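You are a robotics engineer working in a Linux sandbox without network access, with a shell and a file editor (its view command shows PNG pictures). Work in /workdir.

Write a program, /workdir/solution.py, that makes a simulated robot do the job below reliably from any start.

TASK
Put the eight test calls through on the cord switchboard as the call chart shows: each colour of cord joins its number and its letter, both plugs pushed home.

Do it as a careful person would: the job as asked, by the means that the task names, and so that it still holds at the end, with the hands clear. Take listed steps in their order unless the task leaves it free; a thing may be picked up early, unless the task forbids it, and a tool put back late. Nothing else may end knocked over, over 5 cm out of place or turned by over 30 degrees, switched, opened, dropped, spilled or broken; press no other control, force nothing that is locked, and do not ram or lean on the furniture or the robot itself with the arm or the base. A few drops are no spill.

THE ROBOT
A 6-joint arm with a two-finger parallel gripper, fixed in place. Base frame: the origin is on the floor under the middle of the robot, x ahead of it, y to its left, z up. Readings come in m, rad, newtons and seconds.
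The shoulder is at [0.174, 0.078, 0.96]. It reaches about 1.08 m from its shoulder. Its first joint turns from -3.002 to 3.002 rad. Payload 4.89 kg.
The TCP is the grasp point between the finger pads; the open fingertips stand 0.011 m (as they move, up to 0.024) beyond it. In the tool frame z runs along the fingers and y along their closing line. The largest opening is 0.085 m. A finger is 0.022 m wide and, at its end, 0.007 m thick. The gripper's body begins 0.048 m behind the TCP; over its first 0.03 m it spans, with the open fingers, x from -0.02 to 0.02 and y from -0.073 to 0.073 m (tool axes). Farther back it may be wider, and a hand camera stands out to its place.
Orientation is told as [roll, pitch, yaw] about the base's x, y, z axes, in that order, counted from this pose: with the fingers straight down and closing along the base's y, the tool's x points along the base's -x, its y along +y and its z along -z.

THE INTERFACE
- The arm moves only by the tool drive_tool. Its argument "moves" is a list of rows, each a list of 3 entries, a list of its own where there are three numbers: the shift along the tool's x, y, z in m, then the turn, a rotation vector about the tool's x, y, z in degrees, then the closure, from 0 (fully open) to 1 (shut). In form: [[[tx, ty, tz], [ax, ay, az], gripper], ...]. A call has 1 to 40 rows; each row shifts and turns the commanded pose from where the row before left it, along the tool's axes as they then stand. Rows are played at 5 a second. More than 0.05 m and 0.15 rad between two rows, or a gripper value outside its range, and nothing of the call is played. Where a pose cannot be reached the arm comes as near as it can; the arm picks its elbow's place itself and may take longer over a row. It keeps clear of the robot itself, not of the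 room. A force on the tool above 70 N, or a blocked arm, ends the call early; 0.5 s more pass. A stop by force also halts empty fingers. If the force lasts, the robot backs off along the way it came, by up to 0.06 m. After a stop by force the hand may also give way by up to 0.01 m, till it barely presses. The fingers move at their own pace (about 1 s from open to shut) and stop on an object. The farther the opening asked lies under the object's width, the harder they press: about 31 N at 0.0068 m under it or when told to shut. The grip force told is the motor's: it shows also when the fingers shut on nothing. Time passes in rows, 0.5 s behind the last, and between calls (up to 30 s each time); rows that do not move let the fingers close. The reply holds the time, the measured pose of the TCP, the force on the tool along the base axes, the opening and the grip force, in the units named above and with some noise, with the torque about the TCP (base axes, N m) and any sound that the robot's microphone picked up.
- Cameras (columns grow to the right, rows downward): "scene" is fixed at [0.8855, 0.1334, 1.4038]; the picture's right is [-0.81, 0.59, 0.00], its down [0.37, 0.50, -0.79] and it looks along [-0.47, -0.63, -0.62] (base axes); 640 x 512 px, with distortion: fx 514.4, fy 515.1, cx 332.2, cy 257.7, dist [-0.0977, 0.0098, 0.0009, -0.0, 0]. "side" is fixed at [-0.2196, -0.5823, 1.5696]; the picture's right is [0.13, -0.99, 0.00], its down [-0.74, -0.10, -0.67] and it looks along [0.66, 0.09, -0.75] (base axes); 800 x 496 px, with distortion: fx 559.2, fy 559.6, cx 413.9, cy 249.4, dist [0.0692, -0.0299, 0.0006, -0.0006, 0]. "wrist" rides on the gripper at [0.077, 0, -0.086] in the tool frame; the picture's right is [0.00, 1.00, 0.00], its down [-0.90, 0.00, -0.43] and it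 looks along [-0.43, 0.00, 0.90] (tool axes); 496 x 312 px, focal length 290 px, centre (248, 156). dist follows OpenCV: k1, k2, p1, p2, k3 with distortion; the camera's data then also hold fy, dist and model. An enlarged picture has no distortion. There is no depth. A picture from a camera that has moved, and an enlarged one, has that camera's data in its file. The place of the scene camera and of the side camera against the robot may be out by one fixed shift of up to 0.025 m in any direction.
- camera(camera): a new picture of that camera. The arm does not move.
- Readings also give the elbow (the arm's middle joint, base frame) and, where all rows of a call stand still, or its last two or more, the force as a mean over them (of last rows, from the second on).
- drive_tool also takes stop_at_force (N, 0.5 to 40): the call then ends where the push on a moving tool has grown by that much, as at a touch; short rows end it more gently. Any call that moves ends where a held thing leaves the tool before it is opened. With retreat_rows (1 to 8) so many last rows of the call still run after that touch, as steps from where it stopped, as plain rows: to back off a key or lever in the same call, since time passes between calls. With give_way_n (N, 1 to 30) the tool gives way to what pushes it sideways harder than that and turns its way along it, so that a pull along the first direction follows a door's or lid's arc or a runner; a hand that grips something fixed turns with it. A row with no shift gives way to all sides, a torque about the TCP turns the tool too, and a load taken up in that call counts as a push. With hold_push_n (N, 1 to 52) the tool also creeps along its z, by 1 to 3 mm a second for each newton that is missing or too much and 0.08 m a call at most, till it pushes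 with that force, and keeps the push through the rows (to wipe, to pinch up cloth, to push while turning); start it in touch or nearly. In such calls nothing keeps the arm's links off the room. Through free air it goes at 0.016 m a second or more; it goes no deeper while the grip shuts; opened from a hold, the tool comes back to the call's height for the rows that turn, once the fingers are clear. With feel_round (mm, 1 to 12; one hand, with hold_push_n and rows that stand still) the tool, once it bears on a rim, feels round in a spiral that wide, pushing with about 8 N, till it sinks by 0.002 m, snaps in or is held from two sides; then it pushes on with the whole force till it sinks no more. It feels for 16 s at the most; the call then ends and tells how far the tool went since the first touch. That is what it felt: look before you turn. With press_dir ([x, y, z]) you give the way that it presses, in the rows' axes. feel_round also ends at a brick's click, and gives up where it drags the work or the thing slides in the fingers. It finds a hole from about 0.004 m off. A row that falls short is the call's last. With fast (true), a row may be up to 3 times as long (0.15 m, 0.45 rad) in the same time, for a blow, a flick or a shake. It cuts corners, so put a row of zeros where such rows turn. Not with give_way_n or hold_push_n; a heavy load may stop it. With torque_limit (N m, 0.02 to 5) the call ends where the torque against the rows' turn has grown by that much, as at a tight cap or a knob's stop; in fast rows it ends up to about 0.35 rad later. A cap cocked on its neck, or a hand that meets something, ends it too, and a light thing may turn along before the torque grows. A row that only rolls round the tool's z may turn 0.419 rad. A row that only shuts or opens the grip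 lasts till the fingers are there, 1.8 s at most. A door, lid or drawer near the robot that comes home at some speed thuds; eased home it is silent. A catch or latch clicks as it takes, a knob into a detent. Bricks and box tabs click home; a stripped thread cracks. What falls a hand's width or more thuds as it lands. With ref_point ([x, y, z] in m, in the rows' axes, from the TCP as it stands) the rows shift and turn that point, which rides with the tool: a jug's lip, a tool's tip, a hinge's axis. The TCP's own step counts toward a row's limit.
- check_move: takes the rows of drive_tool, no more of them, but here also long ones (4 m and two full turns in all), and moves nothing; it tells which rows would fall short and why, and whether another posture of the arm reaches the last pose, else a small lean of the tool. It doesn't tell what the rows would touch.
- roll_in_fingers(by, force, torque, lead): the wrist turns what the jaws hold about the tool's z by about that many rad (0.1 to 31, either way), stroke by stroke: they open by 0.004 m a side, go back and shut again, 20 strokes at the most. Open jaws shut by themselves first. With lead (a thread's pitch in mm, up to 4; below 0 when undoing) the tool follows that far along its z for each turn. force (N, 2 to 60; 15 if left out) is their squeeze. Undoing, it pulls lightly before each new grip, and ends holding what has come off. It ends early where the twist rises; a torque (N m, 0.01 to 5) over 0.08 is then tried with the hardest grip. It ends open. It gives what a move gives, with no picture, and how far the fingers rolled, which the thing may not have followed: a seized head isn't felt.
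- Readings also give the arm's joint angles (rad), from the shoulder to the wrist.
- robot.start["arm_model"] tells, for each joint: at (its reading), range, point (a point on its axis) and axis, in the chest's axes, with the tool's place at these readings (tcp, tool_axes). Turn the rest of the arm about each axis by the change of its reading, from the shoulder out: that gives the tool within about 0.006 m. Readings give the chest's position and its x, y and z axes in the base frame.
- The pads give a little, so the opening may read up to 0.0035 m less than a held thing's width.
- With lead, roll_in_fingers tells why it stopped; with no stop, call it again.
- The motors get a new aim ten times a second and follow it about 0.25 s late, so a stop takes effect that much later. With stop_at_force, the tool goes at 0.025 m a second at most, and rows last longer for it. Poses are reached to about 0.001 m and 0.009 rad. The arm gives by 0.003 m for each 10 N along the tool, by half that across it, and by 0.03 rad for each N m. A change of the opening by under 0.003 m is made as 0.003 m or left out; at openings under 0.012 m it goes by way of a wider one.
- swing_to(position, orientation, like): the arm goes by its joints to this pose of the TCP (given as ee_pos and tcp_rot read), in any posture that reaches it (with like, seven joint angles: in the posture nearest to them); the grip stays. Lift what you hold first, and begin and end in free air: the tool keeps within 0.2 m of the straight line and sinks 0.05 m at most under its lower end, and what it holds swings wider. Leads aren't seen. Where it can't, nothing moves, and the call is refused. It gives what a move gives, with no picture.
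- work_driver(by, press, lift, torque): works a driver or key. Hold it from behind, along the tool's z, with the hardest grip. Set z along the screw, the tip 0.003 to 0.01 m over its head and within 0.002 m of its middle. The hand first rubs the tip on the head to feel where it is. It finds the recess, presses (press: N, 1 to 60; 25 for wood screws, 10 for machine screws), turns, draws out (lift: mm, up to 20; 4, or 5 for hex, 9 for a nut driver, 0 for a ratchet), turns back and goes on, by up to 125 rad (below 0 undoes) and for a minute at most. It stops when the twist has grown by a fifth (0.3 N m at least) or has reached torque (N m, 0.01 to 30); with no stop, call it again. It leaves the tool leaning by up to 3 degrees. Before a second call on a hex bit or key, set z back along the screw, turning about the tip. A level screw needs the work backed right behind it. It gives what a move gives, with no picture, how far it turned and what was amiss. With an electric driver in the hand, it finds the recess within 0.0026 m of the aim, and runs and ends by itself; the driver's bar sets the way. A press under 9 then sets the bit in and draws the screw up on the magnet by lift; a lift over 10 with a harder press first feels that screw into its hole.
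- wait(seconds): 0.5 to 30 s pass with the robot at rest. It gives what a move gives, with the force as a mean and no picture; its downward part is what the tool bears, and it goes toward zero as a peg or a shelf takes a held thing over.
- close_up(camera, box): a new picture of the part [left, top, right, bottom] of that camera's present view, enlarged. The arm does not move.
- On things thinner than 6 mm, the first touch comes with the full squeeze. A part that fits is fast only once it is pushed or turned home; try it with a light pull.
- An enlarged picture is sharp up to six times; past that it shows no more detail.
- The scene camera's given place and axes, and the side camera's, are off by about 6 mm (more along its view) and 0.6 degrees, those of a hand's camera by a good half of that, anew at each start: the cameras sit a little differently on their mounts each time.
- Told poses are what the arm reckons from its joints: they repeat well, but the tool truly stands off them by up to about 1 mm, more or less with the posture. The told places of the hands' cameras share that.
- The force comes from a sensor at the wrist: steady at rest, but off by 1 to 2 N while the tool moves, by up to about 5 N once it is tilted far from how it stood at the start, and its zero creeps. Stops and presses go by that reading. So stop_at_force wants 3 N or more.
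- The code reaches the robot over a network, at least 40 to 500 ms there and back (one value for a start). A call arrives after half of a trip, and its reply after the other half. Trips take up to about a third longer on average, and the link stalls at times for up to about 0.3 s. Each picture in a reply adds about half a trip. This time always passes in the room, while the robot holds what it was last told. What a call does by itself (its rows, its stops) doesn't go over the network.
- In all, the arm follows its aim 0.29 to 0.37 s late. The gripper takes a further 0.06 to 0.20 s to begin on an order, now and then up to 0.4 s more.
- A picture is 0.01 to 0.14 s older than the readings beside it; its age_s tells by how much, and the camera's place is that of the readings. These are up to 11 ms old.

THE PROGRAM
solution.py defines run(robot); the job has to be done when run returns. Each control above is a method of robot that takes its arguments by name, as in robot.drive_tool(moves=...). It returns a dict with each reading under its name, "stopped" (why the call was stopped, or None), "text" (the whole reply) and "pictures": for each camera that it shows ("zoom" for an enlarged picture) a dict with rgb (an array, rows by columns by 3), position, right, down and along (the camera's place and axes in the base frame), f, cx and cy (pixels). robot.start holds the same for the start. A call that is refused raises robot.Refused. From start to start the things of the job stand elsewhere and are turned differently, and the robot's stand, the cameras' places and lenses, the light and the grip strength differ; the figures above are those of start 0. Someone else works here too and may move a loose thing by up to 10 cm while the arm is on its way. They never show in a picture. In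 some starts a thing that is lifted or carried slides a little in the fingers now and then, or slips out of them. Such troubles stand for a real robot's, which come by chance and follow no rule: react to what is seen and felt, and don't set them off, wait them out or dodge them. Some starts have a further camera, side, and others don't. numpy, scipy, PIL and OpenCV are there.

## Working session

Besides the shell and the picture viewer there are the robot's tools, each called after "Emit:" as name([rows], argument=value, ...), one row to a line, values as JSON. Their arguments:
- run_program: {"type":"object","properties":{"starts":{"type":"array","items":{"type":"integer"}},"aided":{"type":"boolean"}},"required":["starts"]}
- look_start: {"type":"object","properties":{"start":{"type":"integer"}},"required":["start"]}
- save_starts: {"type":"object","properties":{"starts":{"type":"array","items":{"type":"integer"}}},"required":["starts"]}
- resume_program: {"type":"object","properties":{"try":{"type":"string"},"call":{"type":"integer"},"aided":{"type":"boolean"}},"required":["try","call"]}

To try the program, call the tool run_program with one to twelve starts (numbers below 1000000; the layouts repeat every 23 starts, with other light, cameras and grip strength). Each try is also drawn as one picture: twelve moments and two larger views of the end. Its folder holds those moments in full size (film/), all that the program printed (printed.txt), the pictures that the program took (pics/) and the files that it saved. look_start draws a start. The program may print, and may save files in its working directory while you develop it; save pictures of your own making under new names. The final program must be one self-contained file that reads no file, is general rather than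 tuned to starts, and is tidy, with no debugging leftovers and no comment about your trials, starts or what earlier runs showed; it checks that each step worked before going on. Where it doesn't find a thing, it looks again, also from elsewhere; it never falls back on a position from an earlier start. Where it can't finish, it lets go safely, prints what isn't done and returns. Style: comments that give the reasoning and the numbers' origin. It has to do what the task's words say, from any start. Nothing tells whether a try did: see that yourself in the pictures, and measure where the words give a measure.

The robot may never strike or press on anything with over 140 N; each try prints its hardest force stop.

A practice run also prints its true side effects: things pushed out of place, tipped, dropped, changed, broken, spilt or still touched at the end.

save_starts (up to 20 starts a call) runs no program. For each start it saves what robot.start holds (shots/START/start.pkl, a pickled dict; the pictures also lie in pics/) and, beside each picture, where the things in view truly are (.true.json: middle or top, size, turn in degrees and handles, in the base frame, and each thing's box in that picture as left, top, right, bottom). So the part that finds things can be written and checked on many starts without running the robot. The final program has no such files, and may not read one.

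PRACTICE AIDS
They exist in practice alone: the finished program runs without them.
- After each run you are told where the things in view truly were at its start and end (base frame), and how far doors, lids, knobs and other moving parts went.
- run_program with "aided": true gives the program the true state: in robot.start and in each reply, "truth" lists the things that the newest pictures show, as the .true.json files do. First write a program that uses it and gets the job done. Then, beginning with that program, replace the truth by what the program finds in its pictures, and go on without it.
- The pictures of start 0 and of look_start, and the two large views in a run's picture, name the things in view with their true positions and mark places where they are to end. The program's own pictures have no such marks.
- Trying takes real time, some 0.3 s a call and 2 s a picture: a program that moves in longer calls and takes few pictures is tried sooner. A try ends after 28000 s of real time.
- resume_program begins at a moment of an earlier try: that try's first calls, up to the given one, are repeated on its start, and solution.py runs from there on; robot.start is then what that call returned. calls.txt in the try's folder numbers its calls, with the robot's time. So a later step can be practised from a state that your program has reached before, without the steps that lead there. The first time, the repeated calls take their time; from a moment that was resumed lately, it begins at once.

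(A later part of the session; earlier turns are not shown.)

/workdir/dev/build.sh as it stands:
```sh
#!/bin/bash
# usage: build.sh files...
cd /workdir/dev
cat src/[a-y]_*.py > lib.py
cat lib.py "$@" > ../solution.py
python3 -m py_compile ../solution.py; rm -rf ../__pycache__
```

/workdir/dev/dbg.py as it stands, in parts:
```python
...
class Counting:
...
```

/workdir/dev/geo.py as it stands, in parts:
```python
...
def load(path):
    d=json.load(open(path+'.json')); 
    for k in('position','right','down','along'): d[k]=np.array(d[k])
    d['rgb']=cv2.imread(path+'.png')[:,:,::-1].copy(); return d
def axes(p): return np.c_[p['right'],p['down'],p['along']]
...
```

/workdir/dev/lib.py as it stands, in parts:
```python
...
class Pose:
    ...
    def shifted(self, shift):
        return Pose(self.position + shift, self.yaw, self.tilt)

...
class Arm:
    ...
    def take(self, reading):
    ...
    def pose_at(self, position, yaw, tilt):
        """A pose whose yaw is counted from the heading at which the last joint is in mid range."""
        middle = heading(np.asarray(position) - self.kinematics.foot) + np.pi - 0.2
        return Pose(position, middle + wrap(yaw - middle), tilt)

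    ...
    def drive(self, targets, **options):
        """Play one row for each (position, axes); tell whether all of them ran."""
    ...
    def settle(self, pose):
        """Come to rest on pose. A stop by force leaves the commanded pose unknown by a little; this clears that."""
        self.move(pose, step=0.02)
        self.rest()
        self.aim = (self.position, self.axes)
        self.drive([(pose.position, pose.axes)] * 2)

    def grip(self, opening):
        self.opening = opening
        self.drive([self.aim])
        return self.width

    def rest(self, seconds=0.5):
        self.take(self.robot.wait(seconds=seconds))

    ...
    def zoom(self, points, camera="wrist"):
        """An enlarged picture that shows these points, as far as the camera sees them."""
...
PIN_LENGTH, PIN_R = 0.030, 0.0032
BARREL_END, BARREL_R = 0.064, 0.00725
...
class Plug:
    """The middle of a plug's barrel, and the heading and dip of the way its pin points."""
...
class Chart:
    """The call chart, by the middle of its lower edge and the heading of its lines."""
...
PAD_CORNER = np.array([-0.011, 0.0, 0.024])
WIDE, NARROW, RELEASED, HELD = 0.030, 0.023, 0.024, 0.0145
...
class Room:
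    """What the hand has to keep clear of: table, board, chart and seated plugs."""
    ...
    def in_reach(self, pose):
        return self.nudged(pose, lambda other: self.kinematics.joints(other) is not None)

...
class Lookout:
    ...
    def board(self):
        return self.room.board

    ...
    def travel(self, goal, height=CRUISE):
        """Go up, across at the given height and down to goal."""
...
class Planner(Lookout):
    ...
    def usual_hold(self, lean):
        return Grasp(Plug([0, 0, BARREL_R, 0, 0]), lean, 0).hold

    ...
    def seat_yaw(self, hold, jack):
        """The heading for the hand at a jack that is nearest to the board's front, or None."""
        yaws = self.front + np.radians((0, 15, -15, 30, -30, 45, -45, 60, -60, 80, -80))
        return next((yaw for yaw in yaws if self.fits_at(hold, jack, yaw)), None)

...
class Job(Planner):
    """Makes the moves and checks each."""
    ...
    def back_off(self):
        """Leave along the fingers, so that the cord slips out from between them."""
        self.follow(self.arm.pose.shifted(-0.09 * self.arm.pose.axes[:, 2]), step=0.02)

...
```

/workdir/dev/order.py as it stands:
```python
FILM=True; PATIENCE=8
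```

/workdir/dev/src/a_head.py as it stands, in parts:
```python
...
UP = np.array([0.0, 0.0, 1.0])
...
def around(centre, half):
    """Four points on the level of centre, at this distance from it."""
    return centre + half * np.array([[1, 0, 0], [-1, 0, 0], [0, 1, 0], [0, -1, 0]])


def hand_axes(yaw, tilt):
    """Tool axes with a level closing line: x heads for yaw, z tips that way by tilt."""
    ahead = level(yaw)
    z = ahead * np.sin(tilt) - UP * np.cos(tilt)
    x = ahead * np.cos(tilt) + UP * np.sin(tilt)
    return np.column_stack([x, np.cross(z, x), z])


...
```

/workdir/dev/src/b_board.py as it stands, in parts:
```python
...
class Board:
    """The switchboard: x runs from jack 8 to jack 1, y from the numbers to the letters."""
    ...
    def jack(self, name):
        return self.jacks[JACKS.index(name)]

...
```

```bash
cd /workdir/dev; cat src/d_plug.py src/e_chart.py
```

```text
PIN_LENGTH, PIN_R = 0.030, 0.0032
BARREL_END, BARREL_R = 0.064, 0.00725
PLUG_LENGTH = 0.074
BARREL_MIDDLE = (PIN_LENGTH + BARREL_END) / 2
HUES = {"red": 3, "orange": 23, "yellow": 47, "green": 130, "blue": 222, "purple": 273}


def plug_probes():
    """Spots just inside and outside a plug's outline: way back from the tip, way off the axis,
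    how far an end face bulges there when seen aslant, and their weights for brass and for barrel."""
    rows = []
    for inward in (-2.4, -1.4, -0.5, 0.5, 1.4, 2.4):
        sign = np.sign(inward)
        rows += [(inward, off, 0, sign, 0) for off in (-0.8, 0.8)]
        for side in (-1, 1):
            rows += [(back, side * (3.1 - inward), 0, sign, 0) for back in (3, 12, 17, 21, 25)]
            rows += [(back, side * (7.2 - inward), 0, 0, sign) for back in (34, 43, 52, 60)]
            rows += [(30 + inward, side * 5.3, -4.9, 0, sign), (64 - inward, side * 5.7, 4.4, 0, sign)]
    rows = np.array(rows) * [1e-3, 1e-3, 1e-3, 1, 1]
    rows[:, 3:] /= (rows[:, 3:] > 0).sum(0)
    return rows.T


PROBES = plug_probes()


def tones(view):
    """Brightness, redness and yellowness as logarithms. Shade changes only the first, so it counts little."""
    if not hasattr(view, "tones"):
        mix = np.array([[0.07, 0.07, 0.07], [1, -1, 0], [0.5, 0.5, -1]], np.float32)
        view.tones = np.log(cv2.GaussianBlur(view.rgb, (0, 0), 0.7) + 15) @ mix.T
    return view.tones


def brass(tone):
    """1 for the hue of a pin, 0 for grey, red, orange or green."""
    red, green_over_blue = tone[..., 1], tone[..., 2] - tone[..., 1] / 2
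    return np.clip(green_over_blue / 0.3 - 0.4, 0, 1) * np.clip(2 - abs(red - 0.1) / 0.22, 0, 1)


def likeness(tone, colour, ground):
    """1 for the given tone, 0 for that of the ground or for any other."""
    span = colour - ground
    share = (tone - ground) @ span / (span @ span + 0.005)
    stray = np.linalg.norm(tone - ground - share[..., None] * span, axis=-1) / (np.linalg.norm(span) + 0.1)
    return np.clip(1.5 * np.minimum(share, 1) - 0.25 - stray, 0, 1)


def colour_name(rgb, ground):
    """The cord colour nearest to rgb, on a ground of the given colour."""
    hue, saturation, _ = cv2.cvtColor(np.float32([[rgb]]) / 255, cv2.COLOR_RGB2HSV)[0, 0]
    if saturation < 0.33 or max(rgb) < 45:
        return "white" if np.mean(rgb) > 0.8 * np.mean(ground) else "black"
    return min(HUES, key=lambda name: abs(wrap(np.radians(hue - HUES[name]))))


def pin_direction(yaw, dip):
    return np.stack([np.cos(yaw) * np.cos(dip), np.sin(yaw) * np.cos(dip), -np.sin(dip)], -1)


class Plug:
    """The middle of a plug's barrel, and the heading and dip of the way its pin points."""

    def __init__(self, pose, colour=None):
        self.pose, self.colour = np.array(pose, float), colour
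        self.quality = self.score = 0.4
        self.tones = None
        self.middle, (self.yaw, self.dip) = self.pose[:3], self.pose[3:]
        self.axis = pin_direction(self.yaw, self.dip)
        self.tip = self.middle + BARREL_MIDDLE * self.axis

    def at(self, back):
        return self.tip - np.multiply.outer(back, self.axis)

    def patch(self, view, first, last, offsets, image=None):
        """What a picture shows on a stretch of the plug's axis, at some offsets from it."""
        across = unit(np.cross(self.axis, self.middle - view.position))
        points = self.at(np.linspace(first, last, 12)) + np.multiply.outer(offsets, across)[:, None]
        return view.sample(view.pixels(points), image)

    def shades(self, view, image=None):
        """The barrel's colour, and that of the ground beside the plug."""
        return (np.median(self.patch(view, 0.037, 0.057, np.linspace(-0.004, 0.004, 5), image), axis=(0, 1)),
                np.median(self.patch(view, 0.0, 0.07, np.array([-0.02, -0.016, -0.012, 0.012, 0.016, 0.02]), image), axis=(0, 1)))


def plug_match(view, poses, barrel, ground):
    """For each pose, how well pin and barrel stand out from what is round them, each up to 1."""
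    back, off, bulge, *weights = PROBES
    axis = pin_direction(poses[:, 3], poses[:, 4])[:, None]
    sight = unit(poses[:, None, :3] + (BARREL_MIDDLE - back[:, None]) * axis - view.position)
    across = np.cross(axis, sight)
    sine = np.maximum(np.linalg.norm(across, axis=-1), 0.3)
    back = back + bulge * abs(np.sum(axis * sight, axis=-1)) / sine
    pixels = view.pixels(poses[:, None, :3] + (BARREL_MIDDLE - back)[..., None] * axis + (off / sine)[..., None] * across)
    tone, inside = view.sample(pixels, tones(view)), view.inside(pixels)
    return np.column_stack([(brass(tone) * inside) @ weights[0], (likeness(tone, barrel, ground) * inside) @ weights[1]])


def fit_plug(views, guess, spread, rounds=10, tries=120, shades=None):
    """The pose near guess that matches the pictures best. Each column of spread is a way it may be off."""
    shades = shades or [guess.shades(views[0], tones(views[0]))] * len(views)

    def merit(steps, _):
        poses = guess.pose + steps @ spread.T
        return sum(plug_match(view, poses, *shade).mean(1) for view, shade in zip(views, shades)) - 0.004 * np.sum(steps ** 2, axis=1)

    plug = Plug(guess.pose + spread @ best_steps(merit, spread.shape[1], rounds, tries), guess.colour)
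    match = np.maximum([plug_match(view, plug.pose[None], *shade)[0] for view, shade in zip(views, shades)], 0)
    plug.quality = np.sqrt(match.prod(1)).mean()
    return plug


def on_a_level(shift, angle):
    return np.diag([shift, shift, 0, angle, 0])[:, [0, 1, 3]]


def cord_side(view, plug):
    """Above 0 where a cord of the barrel's colour leaves the tail, below where it seems to leave the tip."""
    sweep, shades = np.linspace(-0.010, 0.010, 15), plug.shades(view, tones(view))
    ahead, behind = (likeness(plug.patch(view, *stretch, sweep, tones(view)), *shades).max(0).mean()
                     for stretch in ((-0.014, -0.004), (0.098, 0.108)))
    return behind - ahead


def spot_barrels(view, centre, half):
    """(middle, heading) of even bars of a barrel's size near the level of centre, the best first."""
    step = 0.0015
    hits = []
    ground = np.median(tones(view)[::4, ::4], axis=(0, 1))
    for yaw in np.radians(np.arange(0, 180, 10)):
        grid = plane_grid(centre, level(yaw), level(yaw + np.pi / 2), (half, half), step)
        pixels = view.pixels(grid)
        tone = view.sample(pixels, tones(view))
        barrel, flank, shoulder = (cv2.blur(tone, size) for size in ((19, 7), (19, 3), (3, 9)))
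        spread = np.sqrt(np.maximum((cv2.blur(tone * tone, (19, 7)) - barrel * barrel).sum(-1), 0))

        def unlike(other, shift, axis):
            gap = barrel - np.roll(other, shift, axis)
            return np.sqrt(np.einsum("ijc,ijc->ij", gap, gap))

        sides = np.sqrt(unlike(flank, 7, 0) * unlike(flank, -7, 0))
        ends = np.sqrt(unlike(shoulder, 14, 1) * unlike(shoulder, -14, 1))
        contrast = np.minimum(np.sqrt(sides * np.minimum(1.5 * ends, sides)), 1.5 * np.linalg.norm(barrel - ground, axis=-1))
        pin = cv2.blur(brass(tone), (15, 5))
        pinned = np.clip(np.maximum(np.roll(pin, 21, 1), np.roll(pin, -21, 1)) / 0.3, 0, 1)
        score = contrast / (contrast + spread + 0.07) * np.sqrt(pinned) * view.inside(pixels)
        peak = (score == cv2.dilate(score, np.ones((7, 15)))) & (score > 0.4)
        hits += [(value, spot, yaw) for value, spot in zip(score[peak], grid[peak])]
    found = []
    for _, spot, yaw in sorted(hits, key=lambda hit: -hit[0]):
        if all(np.linalg.norm(spot - other) > 0.012 for other, _ in found):
            found.append((spot, yaw))
    return found[:30]


def spot_plugs(view, centre, half):
    """The plugs that one picture shows, taken to lie on the level of centre; the surest first."""
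    plugs = []
    for spot, yaw in spot_barrels(view, centre, half):
        for way in (yaw, yaw + np.pi):
            guess = Plug([*spot, way, 0])
            if brass(guess.patch(view, 0, 0.028, np.linspace(-0.006, 0.006, 7), tones(view))).mean() > 0.05:
                plug = fit_plug([view], guess, on_a_level(0.002, 0.07), rounds=6, tries=56)
                plug.colour, plug.tones = colour_name(*plug.shades(view)), plug.shades(view, tones(view))
                # A yellow cord looks like a pin, but it goes on where a pin would end.
                plug.score = plug.quality * min(1, 0.8 + 0.5 * cord_side(view, plug))
                # Blur eats into a dark outline on a bright ground and halves the barrel's match.
                plug.score *= np.sqrt(2) if plug.colour == "black" else 1
                plugs.append(plug)
    return distinct(plugs)


def distinct(plugs):
    """Of plugs that take up the same place, the surest."""
    kept = []
    for plug in sorted(plugs, key=lambda plug: -plug.score):
        line = plug.at(np.linspace(0.015, BARREL_END, 8))
        if plug.score > 0.2 and all(np.linalg.norm(line - other.middle, axis=1).min() > 0.009 for other in kept):
            kept.append(plug)
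    return kept


def raise_plug(plug, top_view, side_view):
    """A plug spotted from above, with the height and dip that a second picture gives it."""
    ray = unit(top_view.position - plug.middle)
    shades = [plug.shades(top_view, tones(top_view))] * 2
    heights, dips = np.meshgrid(np.arange(-0.004, 0.075, 0.002), np.radians(np.arange(-45, 61, 3)))
    # Turning about the line that keeps the plug's picture in the top view on its axis.
    lift = unit(ray - (ray @ plug.axis) * plug.axis)
    axes = np.cos(dips).reshape(-1, 1) * plug.axis - np.sin(dips).reshape(-1, 1) * lift
    poses = np.column_stack([plug.middle + heights.reshape(-1, 1) * ray, np.arctan2(axes[:, 1], axes[:, 0]), -np.arcsin(axes[:, 2])])
    merit = sum(plug_match(view, poses, *shades[0]).mean(1) for view in (top_view, side_view))
    best = Plug(poses[np.argmax(merit)], plug.colour)
    raised = fit_plug([top_view, side_view], best, np.diag([0.0015, 0.0015, 0.002, 0.03, 0.05]), shades=shades)
    raised.score, raised.tones = plug.score, plug.tones
    return raised


def rested(plug, floor):
    """The plug with no more dip than its height leaves room for. Shadows bias the dip; the height is good to 1 mm."""
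    rise = plug.middle[2] - floor - BARREL_R
    rise *= rise > 0.0012
    on_barrel = rise / (BARREL_END - BARREL_MIDDLE)
    on_tip = (rise + BARREL_R - PIN_R) / (BARREL_MIDDLE - PIN_R)
    result = Plug([*plug.middle[:2], floor + BARREL_R + rise, plug.yaw,
                   np.arcsin(np.clip(np.sin(plug.dip - 0.02), -on_barrel, min(on_barrel, on_tip)))], plug.colour)
    result.score, result.tones = plug.score, plug.tones
    return result


def uncovered(views, plugs, board):
    """The colours whose cord shows without a break from plug to plug, so that no other lies across it."""
    step, half = 0.0008, np.array([0.56, 0.28])
    grid = plane_grid(board.centre + (0.004 - BOARD_HEIGHT) * UP, board.axes[:, 0], board.axes[:, 1], half, step)
    tone, nearest = np.zeros(grid.shape, np.float32), np.ones(grid.shape[:2])
    for view in views:
        pixels = view.pixels(grid)
        off_middle = abs(2 * pixels / view.size - 1).max(-1)
        better = off_middle < nearest
        tone[better], nearest[better] = view.sample(pixels, tones(view))[better], off_middle[better]
    colours = sorted({plug.colour for plug in plugs})
    cells = {colour: [tuple(np.int32((board.local(plug.middle)[:2] + half) / step)[::-1]) for plug in plugs if plug.colour == colour]
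             for colour in colours}
    spans = np.array([np.mean([np.subtract(*plug.tones) for plug in plugs if plug.colour == colour], axis=0) for colour in colours])
    ground = cv2.resize(cv2.medianBlur(tone[::12, ::12], 5), tone.shape[1::-1])
    along = (tone - ground) @ unit(spans).T
    winner = along.argmax(-1)
    winner[(along.max(-1) < 0.35 * np.linalg.norm(spans, axis=1)[winner]) | (nearest == 1)] = -1
    free = set()
    for index, colour in enumerate(colours):
        # Gaps that shade or glare leave in a cord are bridged, but not where another cord fills them.
        own, other = np.uint8(winner == index), np.uint8((winner >= 0) & (winner != index))
        _, parts = cv2.connectedComponents(own | cv2.dilate(own, np.ones((9, 9))) & ~cv2.dilate(other, np.ones((3, 3))))
        ends = [set(parts[max(row - 8, 0):row + 9, max(column - 8, 0):column + 9].ravel()) - {0} for row, column in cells[colour]]
        if len(ends) == 2 and ends[0] & ends[1]:
            free.add(colour)
    return free


def shows_home(view, jack, colour):
    """Whether a plug of this colour stands in the jack with its barrel down on the ring.

    Seen aslant, such a barrel leaves only the ring's outer rim in sight. Brass 1.5 mm further in shows a gap."""
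    step, sight = 0.00025, unit(view.position - jack)
    heights = np.arange(-0.004, 0.014, step)
    spokes = np.array([level(heading(sight) + angle) for angle in np.linspace(-0.6, 0.6, 7)])
    pixels = view.pixels(jack + BARREL_R * spokes[:, None] + heights[:, None] * UP)
    rgb, tone, barrel = view.sample(pixels), view.sample(pixels, tones(view)), heights > 0.007
    outer = np.argmax(np.diff(np.median(rgb[:, :20, 0], axis=0))) + 1
    inner = outer + max(2, int((RING_R - BARREL_R) * np.tan(np.arcsin(sight[2])) / step))
    unlike = np.median(np.linalg.norm(tone - np.median(tone[:, barrel], axis=(0, 1)), axis=-1), axis=0)
    # The board's face is black, so a barrel has to be well above it to count as white.
    seen = colour_name(np.median(rgb[:, barrel], axis=(0, 1)), 1.5 * np.median(rgb[:, 0], axis=0) + 15)
    return view.inside(pixels).all() and seen == colour and unlike[inner + 6:inner + 9].mean() < 0.5 * unlike[outer + 1:inner].max()


# ---------------------------------------------------------------- a plug in the fingers

GRIP = 0.058   # from the tip back to where the pads hold the barrel, about which a plug turns in them
OUTLINE, SHOULDER, BAND, REAR = range(4)


def plug_edges():
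    """Short stretches of a plug's edges: their kinds, and for nine points of each the way back
    from the tip, the radius and the angle round the axis from the side that faces the camera."""
    pin, barrel = 0.00315, 0.00728
    edges = [(OUTLINE, stretch, radius, [side * np.pi / 2] * 2) for side in (-1, 1)
             for radius, ends in ((pin, (16, 22, 28)), (barrel, (31.5, 36, 42, 52, 61))) for stretch in zip(ends, ends[1:])]
    edges += [(BAND, [back] * 2, pin, arc) for back, arc in ((8.85, (-0.8, 0.8)), (14.45, (-0.8, 0)), (14.45, (0, 0.8)))]
    edges += [(kind, [back] * 2, barrel, arc) for kind, back in ((SHOULDER, 30), (REAR, 63))
              for arc in ((-1.05, -0.5), (-0.3, 0.3), (0.5, 1.05))]
    points = [[np.linspace(*stretch, 9) / 1000, np.full(9, radius), np.linspace(*arc, 9)] for _, stretch, radius, arc in edges]
    return np.array([edge[0] for edge in edges]), np.transpose(points, (1, 0, 2))


EDGE_KINDS, EDGES = plug_edges()


def edge_points(grips, axes, camera):
    """For each pose of a plug, the points of its edges and the directions across them."""
    back, radius, angle = EDGES[..., None]
    grips, axes, outline = grips[:, None, None], axes[:, None, None], (EDGE_KINDS == OUTLINE)[:, None, None]
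    across = np.cross(axes, camera - grips)
    angle = angle - outline * np.sign(angle) * radius / np.linalg.norm(across, axis=-1, keepdims=True)
    across = unit(across)
    points = grips + (GRIP - back) * axes + radius * (np.cos(angle) * np.cross(across, axes) + np.sin(angle) * across)
    return points, np.where(outline, np.sign(angle) * across, -axes)


def edge_strength(view, points, normals, offsets, gap):
    """For each pose, edge and offset from it, how strongly the picture shows an edge of that kind."""
    def colour(shift):
        spots = points[:, :, None] + (offsets + shift)[:, None, None] * normals[:, :, None]
        return view.sample(view.pixels(spots).reshape(len(spots), -1, 2)).reshape(spots.shape).mean(-2)

    rise = colour(gap) - colour(-gap)
    dark = np.minimum(colour(-2 * gap - 0.0003), colour(2 * gap + 0.0003)) - colour(0)
    # The pin's bands are dark lines, and the barrel's rear face is lit from above.
    strength = np.select([EDGE_KINDS[:, None] == BAND, EDGE_KINDS[:, None] == REAR],
                         [dark.mean(-1), rise.mean(-1)], np.sqrt(np.mean(rise ** 2, axis=-1)))
    return np.sqrt(3) * np.maximum(strength, 0)


def see_held(view, grip, axis, closing, looseness):
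    """The share of a held plug's edges that fit the picture, and the grip point and axis with which they do.

    One picture is enough: at 0.1 m the plug's known sizes give its distance to about 1 mm."""
    aside = unit(closing - (closing @ axis) * axis)
    frame = np.array([axis, aside, np.cross(axis, aside)])
    # It slides along itself and nods easily, but the pads centre it and keep it nearly straight sideways.
    spread = np.array([0.003 * looseness, 0.0005, 0.0012 * looseness, 0.03, 0.08 * looseness])

    def posed(steps):
        change = np.atleast_2d(steps) * spread
        return grip + change[:, :3] @ frame, unit(axis + change[:, 3:] @ frame[1:])

    def merit(steps, progress):
        strength = edge_strength(view, *edge_points(*posed(steps), view.position), np.zeros(1), 0.0012 - 0.0008 * progress)[..., 0]
        return strength / (strength + 25) @ np.where(EDGE_KINDS == OUTLINE, 0.6, 1) - 0.08 * np.sum(steps ** 2, axis=1)

    def misses(steps, seen, scale):
        return np.sum((seen - view.pixels(edge_points(*posed(steps), view.position)[0][0])) * scale, axis=-1).mean(1)

    steps = best_steps(merit, 5, 8, int(300 * looseness))
    for search in (0.0008, 0.0004):
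        offsets = np.linspace(-2 * search, 2 * search, 65)
        points, normals = edge_points(*posed(steps), view.position)
        strength = edge_strength(view, points, normals, offsets, 0.00022)[0]
        near = abs(offsets - offsets[np.argmax(strength * np.exp(-0.5 * (offsets / search) ** 2), axis=1), None]) < 0.00035
        peak = np.max(strength * near, axis=1)
        weight = np.maximum(strength - 0.6 * peak[:, None], 0) * near + 1e-9
        seen = view.pixels(points[0] + (weight @ offsets / weight.sum(1))[:, None, None] * normals[0])
        scale = view.pixels(points[0] + 0.001 * normals[0]) - view.pixels(points[0])
        scale *= 0.001 / np.sum(scale ** 2, axis=-1, keepdims=True)
        noise = np.hypot(0.00004, 0.0015 / (peak + 1))
        steps = least_squares(lambda x: np.append(misses(x, seen, scale) / noise, 0.7 * x), steps, loss="cauchy", f_scale=1.5).x
    fitting = (abs(misses(steps, seen, scale)) < 0.0002) & (peak > 10)
    return fitting.mean(), *(part[0] for part in posed(steps))

CHART_WIDTH, CHART_HEIGHT, CHART_LEAN = 0.422, 0.302, np.radians(30)
CELLS = np.array([(x, 0.224 - 0.0605 * row) for x in (-0.1035, 0.1035) for row in range(4)])
BAR_RISE, BAR_HALF, BADGE_SHIFT = 0.006, np.array([0.050, 0.0062]), 0.0705


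class Chart:
    """The call chart, by the middle of its lower edge and the heading of its lines."""

    def __init__(self, x, y, table, yaw):
        self.foot, self.yaw = np.array([x, y, table]), yaw
        self.right, self.back = level(yaw), level(yaw + np.pi / 2)
        self.up = UP * np.cos(CHART_LEAN) + self.back * np.sin(CHART_LEAN)

    def at(self, places):
        return self.foot + places[..., :1] * self.right + places[..., 1:] * self.up


def find_chart(view, board):
    """The place behind the board where the eight colour bars stand out most from their cells."""
    def bar_contrast(feet, yaw, along, rim):
        spots = np.array([[(x, y) for x in along] for y in (0, BAR_HALF[1] + rim, -BAR_HALF[1] - rim)])
        points = Chart(0, 0, board.table, yaw).at(CELLS[:, None, None] + [0, BAR_RISE] + spots)
        pixels = view.pixels(points.reshape(-1, 3) + feet[:, None])
        tone = view.sample(pixels, tones(view)).reshape(len(feet), *points.shape)
        bar = tone[:, :, :1].mean(3, keepdims=True)
        contrast = np.linalg.norm(tone[:, :, 1:] - bar, axis=-1).mean(-1).min(-1)
        uneven = np.linalg.norm(tone[:, :, :1] - bar, axis=-1).mean((2, 3))
        return np.clip((contrast - 2 * uneven) / (contrast + 0.2), 0, 1).mean(1)

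    def best(centre, right, half, step, yaws, along, rim):
        feet = plane_grid(centre, right * step[0] / step[1], np.cross(UP, right), half, step[1]).reshape(-1, 3)
        scores = np.array([bar_contrast(feet, yaw, along, rim) for yaw in yaws])
        turn_index, foot_index = np.unravel_index(np.argmax(scores), scores.shape)
        return scores.max(), feet[foot_index], yaws[turn_index]

    behind = (board.centre - 0.3 * board.axes[:, 1]) * [1, 1, 0]
    _, foot, yaw = best(behind, board.axes[:, 0], (0.12, 0.22), (0.015, 0.006),
                        board.yaw + np.pi + np.radians(np.arange(-39, 40, 3)), (-0.035, 0, 0.035), 0.005)
    score, foot, yaw = best(foot, level(yaw), (0.021, 0.012), (0.0015, 0.0015), yaw + np.radians(np.arange(-4, 4.1, 1)),
                            np.linspace(-0.048, 0.048, 9), 0.002)
    return score, Chart(*foot[:2], board.table, yaw)


def glyph(view, centre, right, down, half):
    """The ink of a printed character, brought to a standard place and size."""
    light = view.sample(view.pixels(plane_grid(centre, right, down, half, half[1] / 24))).mean(-1)
    paper, dark = np.percentile(light, (75, 4))
    ink = np.clip(1.5 * (paper - light) / (paper - dark + 1) - 0.5, 0, 1).astype(np.float32)
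    _, labels, stats, _ = cv2.connectedComponentsWithStats(np.uint8(ink > 0.15))
    core = labels[12:-12, labels.shape[1] // 4:-(labels.shape[1] // 4)]
    ink *= np.isin(labels, core[core > 0])
    moments = cv2.moments(ink + 1e-6)
    middle = np.array([moments["m10"], moments["m01"]]) / moments["m00"]
    scale = np.sqrt(np.array([moments["mu20"], moments["mu02"]]) / moments["m00"]) / 6
    standard = cv2.warpAffine(ink, np.column_stack([np.diag(scale), middle - 15.5 * scale]), (32, 32),
                              flags=cv2.WARP_INVERSE_MAP | cv2.INTER_LINEAR)
    standard = cv2.GaussianBlur(standard, (0, 0), 1.0).ravel()
    return unit(standard - standard.mean() + 1e-9)


def read_chart(view, chart, board, board_views):
    """{colour: (number, letter)} and the weakest match of a character with the board's labels."""
    jacks, weakest = [], 1
    for names, side in ((JACKS[:8], -1), (JACKS[8:], 1)):
        badges = [glyph(view, chart.at(cell + [side * BADGE_SHIFT, 0]), chart.right, -chart.up, (0.0145, 0.0155))
                  for cell in CELLS]
        match = np.zeros((8, 8))
        for column, name in enumerate(names):
            place = board.jack(name) + side * LABEL_SHIFT * board.axes[:, 1]
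            for seen in board_views:
                if seen.inside(seen.pixels(place), 12):
                    label = glyph(seen, place, -board.axes[:, 0], board.axes[:, 1], (0.010, 0.0075))
                    match[:, column] = np.maximum(match[:, column], np.dot(badges, label))
        cells, columns = linear_sum_assignment(-match)
        jacks.append([names[column] for column in columns])
        weakest = min(weakest, match[cells, columns].min())
    colours = []
    for cell in CELLS:
        bar, paper = (view.sample(view.pixels(plane_grid(chart.at(cell + [0, rise]), chart.right, chart.up, (0.03, 0.002), 0.002)))
                      for rise in (BAR_RISE, BAR_RISE + 0.012))
        colours.append(colour_name(np.median(bar, axis=(0, 1)), np.median(paper, axis=(0, 1))))
    return dict(zip(colours, zip(*jacks))), weakest
```

```bash
cd /workdir; ls; ls runs 2>/dev/null | tail -8; cat dev/tr.sh; cat dev/pm.py; cat dev/devutil.py
```

```text
dev
pics
runs
shots
solution.py
start0
014_start48
015_start36
016_start36
017_start27
018_start26
019_start31
020_start27
020_start35
#!/bin/bash
# trouble lines with context
for r in "$@"; do echo "== $r"; grep -v "raise\|pregrasp" /workdir/runs/$r/log.txt | grep -B${B:-3} -A${A:-0} "SETBACK\|call \|TAP" | cut -c1-165; done
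from devutil import *
import sys
# pm.py cols width run:call,call ...
ims=[]
for a in sys.argv[3:]:
    run,cs=a.split(':'); m=picmap(run)
    for c in cs.split(','):
        k=max(x for x in m if x<=int(c)); im=cv2.imread(m[k]+'.png')[:,:,::-1]; w=int(sys.argv[2])
        im=cv2.resize(im,(w,int(im.shape[0]*w/im.shape[1])),interpolation=cv2.INTER_AREA)
        cv2.putText(im,run.split('start')[1]+':%d'%k,(3,14),0,0.5,(255,255,0),1); ims.append(im)
save('m0.png',ims,int(sys.argv[1]))
import pickle, numpy as np, cv2, json, glob
from lib import *
def mkview(t):
    rgb,told,focal,centre=t[:4]
    v=View(dict(rgb=rgb,position=told[0],right=told[1][:,0],down=told[1][:,1],along=told[1][:,2],f=focal[0],fy=focal[1],cx=centre[0]+.5,cy=centre[1]+.5))
    return v
def loadpic(path):
    d=json.load(open(path+'.json')); d['rgb']=cv2.imread(path+'.png')[:,:,::-1].copy(); return View(d)
def tile(ims,cols):
    H=max(i.shape[0] for i in ims); W=max(i.shape[1] for i in ims)
    rows=(len(ims)+cols-1)//cols
    out=np.zeros((H*rows,W*cols,3),np.uint8)
    for k,i in enumerate(ims):
        out[(k//cols)*H:(k//cols)*H+i.shape[0],(k%cols)*W:(k%cols)*W+i.shape[1]]=np.clip(i,0,255)
    return out
def save(name,ims,cols): cv2.imwrite(name,tile(ims,cols)[:,:,::-1])
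np.set_printoptions(precision=4,suppress=True,linewidth=160)
S11=(1,3,4,5,6,9,11,12,16,18,19,21)
def load11(s):
    V,pose,mount=pickle.load(open(f'../runs/011_start{s}/views.pkl','rb'))
    return [mkview(v).remount(mount) for v in V],Board(*pose),mount
def truth(s):
    out={}
    for f in glob.glob(f'../shots/{s}/pics/*.true.json'):
        for t in json.load(open(f))['things']:
            if 'plug' in t['name']: out[(t['name'].split()[0],tuple(t['centre']))]=t
    return [(k[0],t) for k,t in out.items()]
def runstate(run):
    pose,mount,foot,yaw=pickle.load(open(f'../runs/{run}/state.pkl','rb')); return Board(*pose),mount
def runpic(run,n,mount):
    f=glob.glob(f'../runs/{run}/pics/{n:03d}_*.png')[0][:-4]
    return loadpic(f).remount(mount)
def picmap(run):
    fs=[f[:-4] for f in sorted(glob.glob(f'/workdir/runs/{run}/pics/*.png'),key=lambda f:int(f.split('/')[-1].split('_')[0])) if '/000_' not in f]
    cs=[int(l.split()[1]) for l in open(f'/workdir/runs/{run}/piclist.txt')]
    assert len(fs)==len(cs),(len(fs),len(cs))
    return dict(zip(cs,fs))
def callpic(run,c):
    m=picmap(run); k=max(x for x in m if x<=c); return loadpic(m[k]).remount(jobat(run,c).arm.mount)
def jobat(run,c):
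    S=pickle.load(open(f'/workdir/runs/{run}/states.pkl','rb')); st=pickle.loads(S[max(k for k in S if k<=c)])
    s=int(run.split('start')[1].split('_')[0])
    class R: start=pickle.load(open(f'/workdir/runs/{run}/start.pkl' if run>'014' else f'/workdir/shots/{s}/start.pkl','rb'))
    j=Job(R); j.log=print; j.room=Room(j.arm.kinematics,Board(*st['board'])); j.room.chart=Chart(*st['chart']); j.room.outline=st['outline']; j.room.seated=st['seated']; j.calls=st['calls'] or dict(red='1C',blue='2A',yellow='3F',green='4B',white='5H',orange='6D',purple='7E',black='8G')
    j.loose=[Plug(*p) for p in st['loose']]; j.arm.mount=st['mount']; return j
def scatter(sets,title,W=420):
    im=np.full((W,W,3),255,np.uint8); A=np.vstack([s for s,_ in sets]); lo,hi=A.min(0),A.max(0)
    for s,c in sets:
        for p in s:
            q=(p-lo)/(hi-lo)*(W-40)+20; cv2.circle(im,(int(q[0]),int(W-q[1])),1,c,-1)
    cv2.putText(im,'%s x %.2f..%.2f y %.2f..%.2f'%(title,lo[0],hi[0],lo[1],hi[1]),(3,14),0,0.45,(0,0,0),1); return im
```

```bash
cd /workdir/runs/020_start27; grep -n "push\|PRESS\|enter\|MISS\|doubtful" log.txt | cut -c1-170; sed -n '/^\[66[0-9] /,/^\[70[0-9] /p' log.txt | cut -c1-200; sed -n '672,692p' calls.txt | cut -c1-330; ls . pics | head -30
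```

```text
16:[73 t133] enter 11.3 ring [-0.03, 0.24]
17:[74 t135] push 31.7 35 snap
26:[99 t189] enter 11.2 ring [-0.08, -0.27]
27:[100 t191] push 34.3 34 snap
39:[145 t296] enter 10.7 ring [-0.04, -0.11]
40:[146 t299] push 31.9 33 snap
49:[171 t353] enter 10.8 ring [-0.04, -0.01]
50:[172 t355] push 33.1 34 snap
99:[316 t709] enter 11.3 ring None
100:[317 t712] push 31.7 38 snap
109:[342 t768] enter 11.0 ring [0.13, 0.45]
110:[343 t770] push 32.3 38 snap
122:[383 t868] enter 10.5 ring None
123:[384 t870] push 30.9 35 snap
132:[409 t925] enter 10.7 ring [0.15, -0.12]
133:[410 t927] push 33.3 34 snap
186:[562 t1286] enter 10.9 ring [0.22, -0.08]
187:[563 t1288] push 32.1 35 snap
210:[625 t1420] enter 10.6 ring [0.13, 0.21]
211:[626 t1423] push 31.3 37 snap
223:[671 t1536] enter 10.2 ring None
224:[672 t1539] push 28.0 7 None
225:[681 t1559] doubtful ['3'] of 1
226:[687 t1571] PRESS 3 [0.07, -0.91, 1.37] None 0.0084
236:[712 t1628] enter 10.6 ring [0.06, 0.17]
237:[713 t1630] push 32.9 37 snap
249:[753 t1730] enter 10.4 ring None
250:[754 t1732] push 32.1 38 snap
259:[779 t1788] enter 10.9 ring None
260:[780 t1790] push 33.8 37 snap
272:[810 t1868] enter 11.2 ring None
273:[811 t1871] push 31.0 39 snap
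282:[836 t1927] enter 11.3 ring [0.05, -0.09]
283:[837 t1929] push 34.9 35 snap
285:[854 t1973] doubtful ['3', '8'] of 16
286:[860 t1984] PRESS 3 [0.35, -0.87, 1.27] None 0.0088
288:[869 t2001] PRESS 8 [0.0, -0.03, -0.83] None 0.0084
[661 t1502] grip 0.0144 39.8
[666 t1526]   gauge [np.float64(0.67), np.float64(0.67), np.float64(0.67)] [0.53, 0.44, 0.05] nod 0.5 true [-0.4, -0.2, -0.2]
[670 t1531]   gauge [np.float64(0.67), np.float64(0.67), np.float64(0.48)] [-0.25, 0.31, 0.39] nod 1.0 true [-0.1, 0.3, 1.0]
[671 t1536] enter 10.2 ring None
[672 t1539] push 28.0 7 None
[681 t1559] doubtful ['3'] of 1
[687 t1571] PRESS 3 [0.07, -0.91, 1.37] None 0.0084
   call 688 None  None [6.1, 1.5, 29.2] 0.0084
[692 t1580] furniture 0.83 0.5 chart 0.98
[696 t1587]   raise 0.82 0.85 z 0.6 dip 1.2
[696 t1587] located yellow [([0.273, -0.136], 15, 0)]
[696 t1587] direct F [50.0, 0.0] 0.03
[701 t1598] pregrasp [0.47, 0.07, 0.0] -0.2 q 0.90
672 1538.6 s drive_tool
673 1539.8 s drive_tool
674 1541.3 s drive_tool
675 1543.4 s drive_tool
676 1548.4 s drive_tool
677 1548.7 s close_up
678 1554.0 s drive_tool
679 1554.3 s close_up
680 1559.3 s drive_tool
681 1559.6 s close_up
682 1562.0 s drive_tool
683 1563.5 s drive_tool
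684 1564.8 s wait
685 1566.2 s drive_tool
686 1567.8 s drive_tool
687 1570.9 s drive_tool
688 1572.0 s drive_tool
689 1574.3 s drive_tool
690 1576.3 s drive_tool
691 1580.5 s drive_tool
692 1580.8 s camera
.:
calls.txt
film.png
log.txt
piclist.txt
printed.txt
solution.py
start.pkl
states.pklls: cannot access 'pics': No such file or directory
```

```bash
cd /workdir/runs; cat 014_*/log.txt 02*/log.txt 01[5-9]*/log.txt | grep "push\|PRESS" | cut -c1-110 | awk '{$1="";$2="";print}' | sort | uniq -c | sort -k3 | awk '{print}' | tail -120 | cut -c1-100 | column -c 200
```

```text
bash: column: command not found
cat: '01[5-9]*/log.txt': No such file or directory
```

```bash
cd /workdir/dev; cat expcommon.py | head -40; echo ......; cat exp6.py | head -60; ls ../runs; cat ../runs/014_*/log.txt ../runs/02*/log.txt | grep "push\|PRESS" | grep -v "snap" | cut -c1-110 | head -40
```

```text
import pickle
D=np.radians
np.set_printoptions(precision=4,suppress=True,linewidth=150)
def calib(robot,arm):
    sc,board=find_board(View(robot.start['pictures']['scene']),0.80,np.array([0.3,-0.3,0]),0.9)
    views=[]
    y0=board.yaw+np.pi/2
    for dist,dy,tilt,off in [(0.30,0,15,0),(0.24,80,40,0),(0.2,0,-25,0.06),(0.2,0,-25,-0.06),(0.24,-80,45,0)]:
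        p=arm.looking_at(board.centre+board.axes[:,0]*off,dist,y0+D(dy),D(tilt))
        arm.move(p)
        views.append(arm.look())
    sc,board=find_board(views[0],0.80,board.centre,0.3)
    for search in(0.012,0.003):
        S=[see_rings(v.remount(arm.mount),board,search) for v in views]
        board,arm.mount,err=fit_board(S,board,np.zeros(6))
    print('board',board.pose,arm.mount,err)
    return board
def zoom(arm,c,X,half):
    v=View(arm.robot.start['pictures'][c])
    u=v.pixels(np.array(X));h=half/np.linalg.norm(X-v.position)*v.focal[0]
    return arm.look(c,np.clip([u[0]-h,u[1]-h*.8,u[0]+h,u[1]+h*.8],0,np.tile(v.size,2)))
def say(arm,t):
    r=arm.reading; print(t,r['t'],arm.position,'err',(arm.position-arm.aim[0])*1000,'F',arm.force,r['moment'],'w',r['width'],r['gripper_force'],r['stopped'],{k:v for k,v in r.items() if k not in('stopped','text','t','ee_pos','tcp_rot','wrist_force','moment','width','gripper_force','joint angles','elbow','chest position','chest axes','pictures','truth',"joints allow a turn about the tool's z of")})
CORNER=np.array([-0.011,0,0.024])
def do_plug(arm,board,centre,yaw,jack,th=55,dy=0):
    th=D(th)
    a=level(yaw); tip=np.array(centre)+a*0.037; tip[2]=board.table+0.0073
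    corner=tip-a*0.048; corner[2]=board.table+0.001
    p=arm.pose_at(corner-hand_axes(yaw,th)@CORNER,yaw,th)
    tip_t=p.axes.T@(tip-p.position)
    arm.opening=0.030
    arm.move(Pose([*arm.position[:2],0.95],arm.pose.yaw,0),Pose([*p.position[:2],0.93],p.yaw,0),p.shifted(UP*0.08),p.shifted(UP*0.02)); arm.look()
    arm.move(p,step=0.005,stop_at_force=5); say(arm,'down')
    zoom(arm,'scene',tip,0.12)
    arm.grip(0); say(arm,'grip'); arm.look()
    arm.move(p.shifted(UP*0.04),step=0.02); say(arm,'lift'); arm.look(box=[124,40,372,250])
    J=board.jack(jack)
    y2=board.yaw+np.pi/2+D(dy); t2=th-np.pi/2
    q=arm.pose_at(J-hand_axes(y2,t2)@tip_t,y2,t2)
......

np.set_printoptions(precision=3,suppress=True,linewidth=200)
def run(robot):
    s=robot.start; R=Rotation.from_euler("xyz",s["tcp_rot"]).as_matrix()@TOOL_AT_ZERO
    g=1-round(s['width'],3)/0.085; f0,m0=np.array(s['wrist_force']),np.array(s['moment'])
    print(s['ee_pos'],s['width'],f0,m0)
    for k in range(9):
        r=robot.drive_tool(moves=[[list(R.T@(-0.002*UP)),[0,0,0],g]]+[[[0,0,0],[0,0,0],g]]*2)
        f,m=R.T@(np.array(r['wrist_force'])-f0),R.T@(np.array(r['moment'])-m0)
        print(r['ee_pos'][2],'F',f,'M',m,'line',np.cross(f,m)/(f@f+1e-9))
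        if np.linalg.norm(f)>15: break
    robot.camera(camera='wrist'); 
    a=Arm.__new__(Arm)
    for c in ('scene','side'):
        v=View(robot.camera(camera=c)['pictures'][c]); p=v.pixels(np.array(r['ee_pos'])+0.03*UP)
        robot.close_up(camera=c,box=[int(p[0]-70),int(p[1]-55),int(p[0]+70),int(p[1]+55)])
003_start0
004_start0
005_start0
005_start4
006_start0
007_start0
008_start0
009_start0
010_start0
010_start10
011_start1
011_start11
011_start12
011_start16
011_start18
011_start19
011_start21
011_start3
011_start4
011_start5
011_start6
011_start9
012_start0
012_start1
012_start2
012_start9
013_start1
013_start18
013_start9
014_start26
014_start27
014_start28
014_start29
014_start30
014_start31
014_start33
014_start34
014_start35
014_start36
014_start39
014_start48
015_start36
016_start36
017_start27
018_start26
019_start31
020_start27
020_start35
[211 t370] push 10.5 [0.05, 0.64, -1.4] None 0.0143
[138 t270] push 38.3 [0.77, -0.11, 19.3] None 0.0149
[180 t323] push 17.8 [0.25, -0.95, 3.3] None 0.0147
[260 t427] push 36.5 [2.25, -2.13, 21.1] None 0.0145
[90 t146] push 39.6 [1.49, 6.4, 9.1] None 0.0145
[310 t560] push 27.6 [-0.02, 3.76, -9.2] None 0.0145
[672 t1539] push 28.0 7 None
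[687 t1571] PRESS 3 [0.07, -0.91, 1.37] None 0.0084
[860 t1984] PRESS 3 [0.35, -0.87, 1.27] None 0.0088
[869 t2001] PRESS 8 [0.0, -0.03, -0.83] None 0.0084
[470 t887] push 31.3 28 None
[660 t1265] PRESS 1 [-0.09, -0.49, -0.7] None 0.0087
```

```bash
cd /workdir/dev; cat > resume.py <<'EOF'

def resumed(robot,RUN,CALL):
    S=pickle.load(open(f'/workdir/runs/{RUN}/states.pkl','rb')); st=pickle.loads(S[max(k for k in S if k<=CALL)])
    r=Counting(robot); now=robot.start; r.start=pickle.load(open(f'/workdir/runs/{RUN}/start.pkl','rb')); CALLS[0]=CALL
    j=Job(r); j.room=Room(j.arm.kinematics,Board(*st['board'])); j.room.chart=Chart(*st['chart']); j.room.outline=st['outline']; j.room.seated=st['seated']; j.calls=st['calls']
    j.loose=[Plug(*p) for p in st['loose']]; j.arm.mount=st['mount']
    j.arm.take(now); j.arm.aim=(j.arm.position,j.arm.axes); j.arm.opening=now['width'] if now['gripper_force']<5 else 0
    pickle.dump(r.start,open('start.pkl','wb'))
    return j
EOF
cat > exp7.py <<'EOF'
def run(robot):
    self=resumed(robot,'020_start27',681); jack='3'
    arm, hold = self.arm, self.usual_hold(np.radians(55))
    yaw, tilt = self.seat_yaw(hold, jack) or self.front, hold.lean - np.pi / 2
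    print('yaw',np.degrees(yaw-self.front))
    rear = self.board.jack(jack) + (BARREL_END - PIN_LENGTH) * UP
    home = arm.pose_at(rear - hand_axes(yaw, tilt) @ (PAD_CORNER * [-1, 1, 1]), yaw, tilt)
    arm.opening = RELEASED
    self.travel(self.room.in_reach(home.shifted(0.016 * UP - 0.06 * home.axes[:, 2])), 0.25)
    arm.settle(home.shifted(0.016 * UP))
    arm.zoom(around(rear-0.015*UP,0.035))
    arm.grip(0.0085); arm.rest(); f0=arm.force; m0=np.array(arm.reading['moment'])
    for d in range(6,-16,-2):
        arm.drive([(home.position+0.001*d*UP,home.axes)]*3)
        print(d,self.board.axes.T@(arm.position-home.position)*1000,self.board.axes.T@(arm.force-f0),np.array(arm.reading['moment'])-m0,arm.reading.get('heard'),arm.width,arm.reading['stopped'])
        if arm.clicks or np.linalg.norm(arm.force-f0)>58 or arm.reading['stopped']: break
    arm.zoom(around(rear-0.015*UP,0.035))
    arm.settle(home.shifted(0.016 * UP)); arm.grip(RELEASED)
    arm.zoom(around(rear-0.015*UP,0.035))
    self.back_off()
EOF
./build.sh order.py dbg.py resume.py exp7.py
```

```text
(no output)
```

Emit:
resume_program(try="020_start27", call=681, aided=true)

```text
start 27: the program ran to its end; ended at 1596 s after 25 calls; force stops 0; side effects: none; picture: runs/021_start27/film.png
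truly, at the start (base frame, m): red patch cord middle [0.175, -0.71, 0.744]; red patch plug middle [0.217, -0.593, 0.747], turned -29.0 degrees; red patch plug middle [0.254, -0.615, 0.747], turned -35.0 degrees; blue patch cord middle [0.751, -0.227, 0.743]; blue patch plug middle [0.647, -0.293, 0.747], turned 133.0 degrees; blue patch plug middle [0.677, -0.325, 0.747], turned 133.0 degrees; yellow patch cord middle [0.343, -0.692, 0.743]; yellow patch plug middle [0.43, -0.601, 0.747], turned 110.0 degrees; yellow patch plug middle [0.445, -0.642, 0.747], turned -70.0 degrees; green patch cord middle [0.627, -0.077, 0.745]; green patch plug middle [0.528, -0.151, 0.747], turned 136.0 degrees; green patch plug middle [0.546, -0.167, 0.747], turned 130.0 degrees; white patch cord middle [0.813, -0.261, 0.743]; white patch plug middle [0.714, -0.335, 0.747], turned -44.0 degrees; white patch plug middle [0.745, -0.365, 0.747], turned 137.0 degrees; orange patch cord middle [0.21, -0.717, 0.745]
truly, at the end (base frame, m): red patch cord middle [0.497, -0.409, 0.825]; red patch plug middle [0.441, -0.357, 0.807], turned 37.0 degrees; red patch plug middle [0.547, -0.364, 0.807], turned -53.0 degrees; blue patch cord middle [0.565, -0.354, 0.824]; blue patch plug middle [0.515, -0.388, 0.807], turned 130.0 degrees; blue patch plug middle [0.504, -0.309, 0.807], turned -142.0 degrees; yellow patch cord middle [0.577, -0.461, 0.821]; yellow patch plug middle [0.692, -0.392, 0.747], turned -37.0 degrees; yellow patch plug middle [0.483, -0.412, 0.811], turned -53.0 degrees; green patch cord middle [0.409, -0.408, 0.872]; green patch plug middle [0.472, -0.333, 0.807], turned 121.0 degrees; green patch plug middle [0.452, -0.437, 0.807], turned -70.0 degrees; white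 patch cord middle [0.361, -0.518, 0.839]; white patch plug middle [0.282, -0.479, 0.807], turned 38.0 degrees; white patch plug middle [0.42, -0.461, 0.807], turned 124.0 degrees; orange patch cord middle [0.271, -0.77, 0.746]
yaw 0.0
6 [ 0.13 -0.83  6.07] [-0.09  0.7   0.  ] [-0.08 -0.09  0.01] None 0.0092 None
4 [ 0.29 -0.95  3.97] [ 0.15  0.52 -0.3 ] [-0.08 -0.06 -0.01] None 0.0092 None
2 [ 0.35 -0.87  2.87] [0.14 0.02 2.7 ] [-0.02 -0.02 -0.01] None 0.0092 None
0 [ 0.27 -0.81  2.57] [0.23 0.46 6.9 ] [-0.04 -0.06  0.  ] None 0.0092 None
-2 [ 0.35 -0.87  2.57] [0.21 0.6  9.4 ] [-0.03 -0.05 -0.01] None 0.0092 None
-4 [ 0.3  -1.09  2.47] [ 0.49  0.63 13.3 ] [-0.05 -0.05 -0.02] None 0.0092 None
-6 [ 0.24 -1.17  2.37] [ 0.06  1.72 17.6 ] [-0.04 -0.1   0.01] None 0.0092 None
-8 [ 0.04 -1.27  2.37] [ 0.02  2.   22.2 ] [-0.01 -0.08  0.  ] None 0.0097 None
-10 [ 0.44 -1.57  1.77] [ 0.84  0.11 25.2 ] [-0.15 -0.07 -0.04] None 0.0084 None
-12 [ 0.48 -1.35  1.77] [ 1.89 -0.82 28.3 ] [-0.14 -0.07 -0.03] None 0.0084 None
-14 [ 0.24 -1.67  1.67] [ 2.91  0.66 32.9 ] [-0.06 -0.05 -0.04] None 0.0084 None
```

```bash
cd /workdir/dev; sed -i 's/for d in range(6,-16,-2):/for d in [4,0,-6,-12,-15,-17,-19,-21,-23,-25,-27,-29]:/' exp7.py; ./build.sh order.py dbg.py resume.py exp7.py
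```

```text
(no output)
```

Emit:
resume_program(try="020_start27", call=681, aided=true)

```text
start 27: the program ran to its end; ended at 1591 s after 22 calls; force stops 0; side effects: none; picture: runs/022_start27/film.png
truly, at the start (base frame, m): red patch cord middle [0.175, -0.71, 0.744]; red patch plug middle [0.217, -0.593, 0.747], turned -29.0 degrees; red patch plug middle [0.254, -0.615, 0.747], turned -35.0 degrees; blue patch cord middle [0.751, -0.227, 0.743]; blue patch plug middle [0.647, -0.293, 0.747], turned 133.0 degrees; blue patch plug middle [0.677, -0.325, 0.747], turned 133.0 degrees; yellow patch cord middle [0.343, -0.692, 0.743]; yellow patch plug middle [0.43, -0.601, 0.747], turned 110.0 degrees; yellow patch plug middle [0.445, -0.642, 0.747], turned -70.0 degrees; green patch cord middle [0.627, -0.077, 0.745]; green patch plug middle [0.528, -0.151, 0.747], turned 136.0 degrees; green patch plug middle [0.546, -0.167, 0.747], turned 130.0 degrees; white patch cord middle [0.813, -0.261, 0.743]; white patch plug middle [0.714, -0.335, 0.747], turned -44.0 degrees; white patch plug middle [0.745, -0.365, 0.747], turned 137.0 degrees; orange patch cord middle [0.21, -0.717, 0.745]
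truly, at the end (base frame, m): red patch cord middle [0.497, -0.41, 0.825]; red patch plug middle [0.441, -0.357, 0.807], turned 37.0 degrees; red patch plug middle [0.547, -0.364, 0.807], turned -53.0 degrees; blue patch cord middle [0.565, -0.354, 0.824]; blue patch plug middle [0.515, -0.388, 0.807], turned 130.0 degrees; blue patch plug middle [0.504, -0.309, 0.807], turned -142.0 degrees; yellow patch cord middle [0.577, -0.462, 0.82]; yellow patch plug middle [0.692, -0.392, 0.747], turned -37.0 degrees; yellow patch plug middle [0.484, -0.413, 0.812], turned -54.0 degrees; green patch cord middle [0.409, -0.408, 0.872]; green patch plug middle [0.472, -0.333, 0.807], turned 121.0 degrees; green patch plug middle [0.452, -0.437, 0.807], turned -70.0 degrees; white patch cord middle [0.361, -0.518, 0.839]; white patch plug middle [0.282, -0.479, 0.807], turned 38.0 degrees; white patch plug middle [0.42, -0.461, 0.807], turned 124.0 degrees; orange patch cord middle [0.271, -0.77, 0.746]
yaw 0.0
4 [ 0.07 -0.41  4.27] [ 0.36 -0.02  0.  ] [-0.03  0.03 -0.02] None 0.0092 None
0 [ 0.07 -0.41  2.77] [0.55 0.71 5.6 ] [-0.08 -0.01 -0.02] None 0.0097 None
-6 [ 0.27 -0.31  2.57] [ 0.22 -0.04 17.6 ] [-0.1  0.   0. ] None 0.0084 None
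-12 [ 0.57 -0.91  1.67] [ 1.44  1.54 28.4 ] [-0.08 -0.04 -0.04] None 0.0084 None
-15 [ 0.55 -0.77  1.57] [-0.18  1.9  35.9 ] [-0.17 -0.08 -0.03] None 0.0084 None
-17 [ 0.55 -0.77  1.57] [ 0.4   1.84 38.2 ] [-0.17 -0.02 -0.06] None 0.0084 None
-19 [ 0.61 -0.69  1.47] [ 0.24  1.96 43.  ] [-0.13 -0.03 -0.05] None 0.0084 None
-21 [ 0.39 -0.65 -0.03] [ 0.25  2.46 44.8 ] [-0.15 -0.06 -0.03] snap 0.0084 None
```

```bash
cd /workdir/dev; cat ../runs/022_start27/piclist.txt; ls ../runs/022_start27/pics | head; cat ../runs/022_start27/log.txt | cut -c1-200; tail -25 ../runs/022_start27/calls.txt; python3 - <<'EOF'
import cv2,glob,numpy as np
fs=sorted(glob.glob('/workdir/runs/022_start27/pics/*zoom*.png'))[-3:]
print(fs)
ims=[cv2.imread(f) for f in fs]
cv2.imwrite('m0.png',np.hstack([cv2.resize(i,(600,int(i.shape[0]*600/i.shape[1]))) for i in ims]))
EOF
```

```text
   pic 686 wrist
   pic 697 wrist
   pic 702 wrist
745_zoom.json
745_zoom.png
750_zoom.json
750_zoom.png
761_zoom.json
761_zoom.png
766_zoom.json
766_zoom.png
   call 691 None  None [4.0, 0.5, 21.0] 0.0084
   call 692 None  None [4.0, 2.5, 31.8] 0.0084
   call 693 None  None [2.5, 1.8, 39.3] 0.0084
   call 694 None  None [3.0, 2.1, 41.6] 0.0084
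   call 695 None  None [2.8, 2.1, 46.4] 0.0084
   call 696 None  snap [2.5, 2.5, 48.2] 0.0084
   call 700 stopped in row 1: the held thing left the tool; the commanded pose is now the measured one  None [4.0, 0.6, 2.7] 0.0076
679 1554.3 s close_up
680 1559.3 s drive_tool
681 1559.6 s close_up
682 1562.0 s drive_tool
683 1563.6 s drive_tool
684 1564.9 s wait
685 1566.2 s drive_tool
686 1566.5 s close_up
687 1568.2 s drive_tool
688 1569.5 s wait
689 1571.1 s drive_tool
690 1572.7 s drive_tool
691 1574.9 s drive_tool
692 1576.5 s drive_tool
693 1578.1 s drive_tool
694 1579.6 s drive_tool
695 1581.2 s drive_tool
696 1582.8 s drive_tool
697 1583.1 s close_up
698 1584.6 s drive_tool
699 1585.9 s wait
700 1586.7 s drive_tool
701 1588.2 s drive_tool
702 1588.5 s close_up
703 1590.6 s drive_tool
['/workdir/runs/022_start27/pics/750_zoom.png', '/workdir/runs/022_start27/pics/761_zoom.png', '/workdir/runs/022_start27/pics/766_zoom.png']
```

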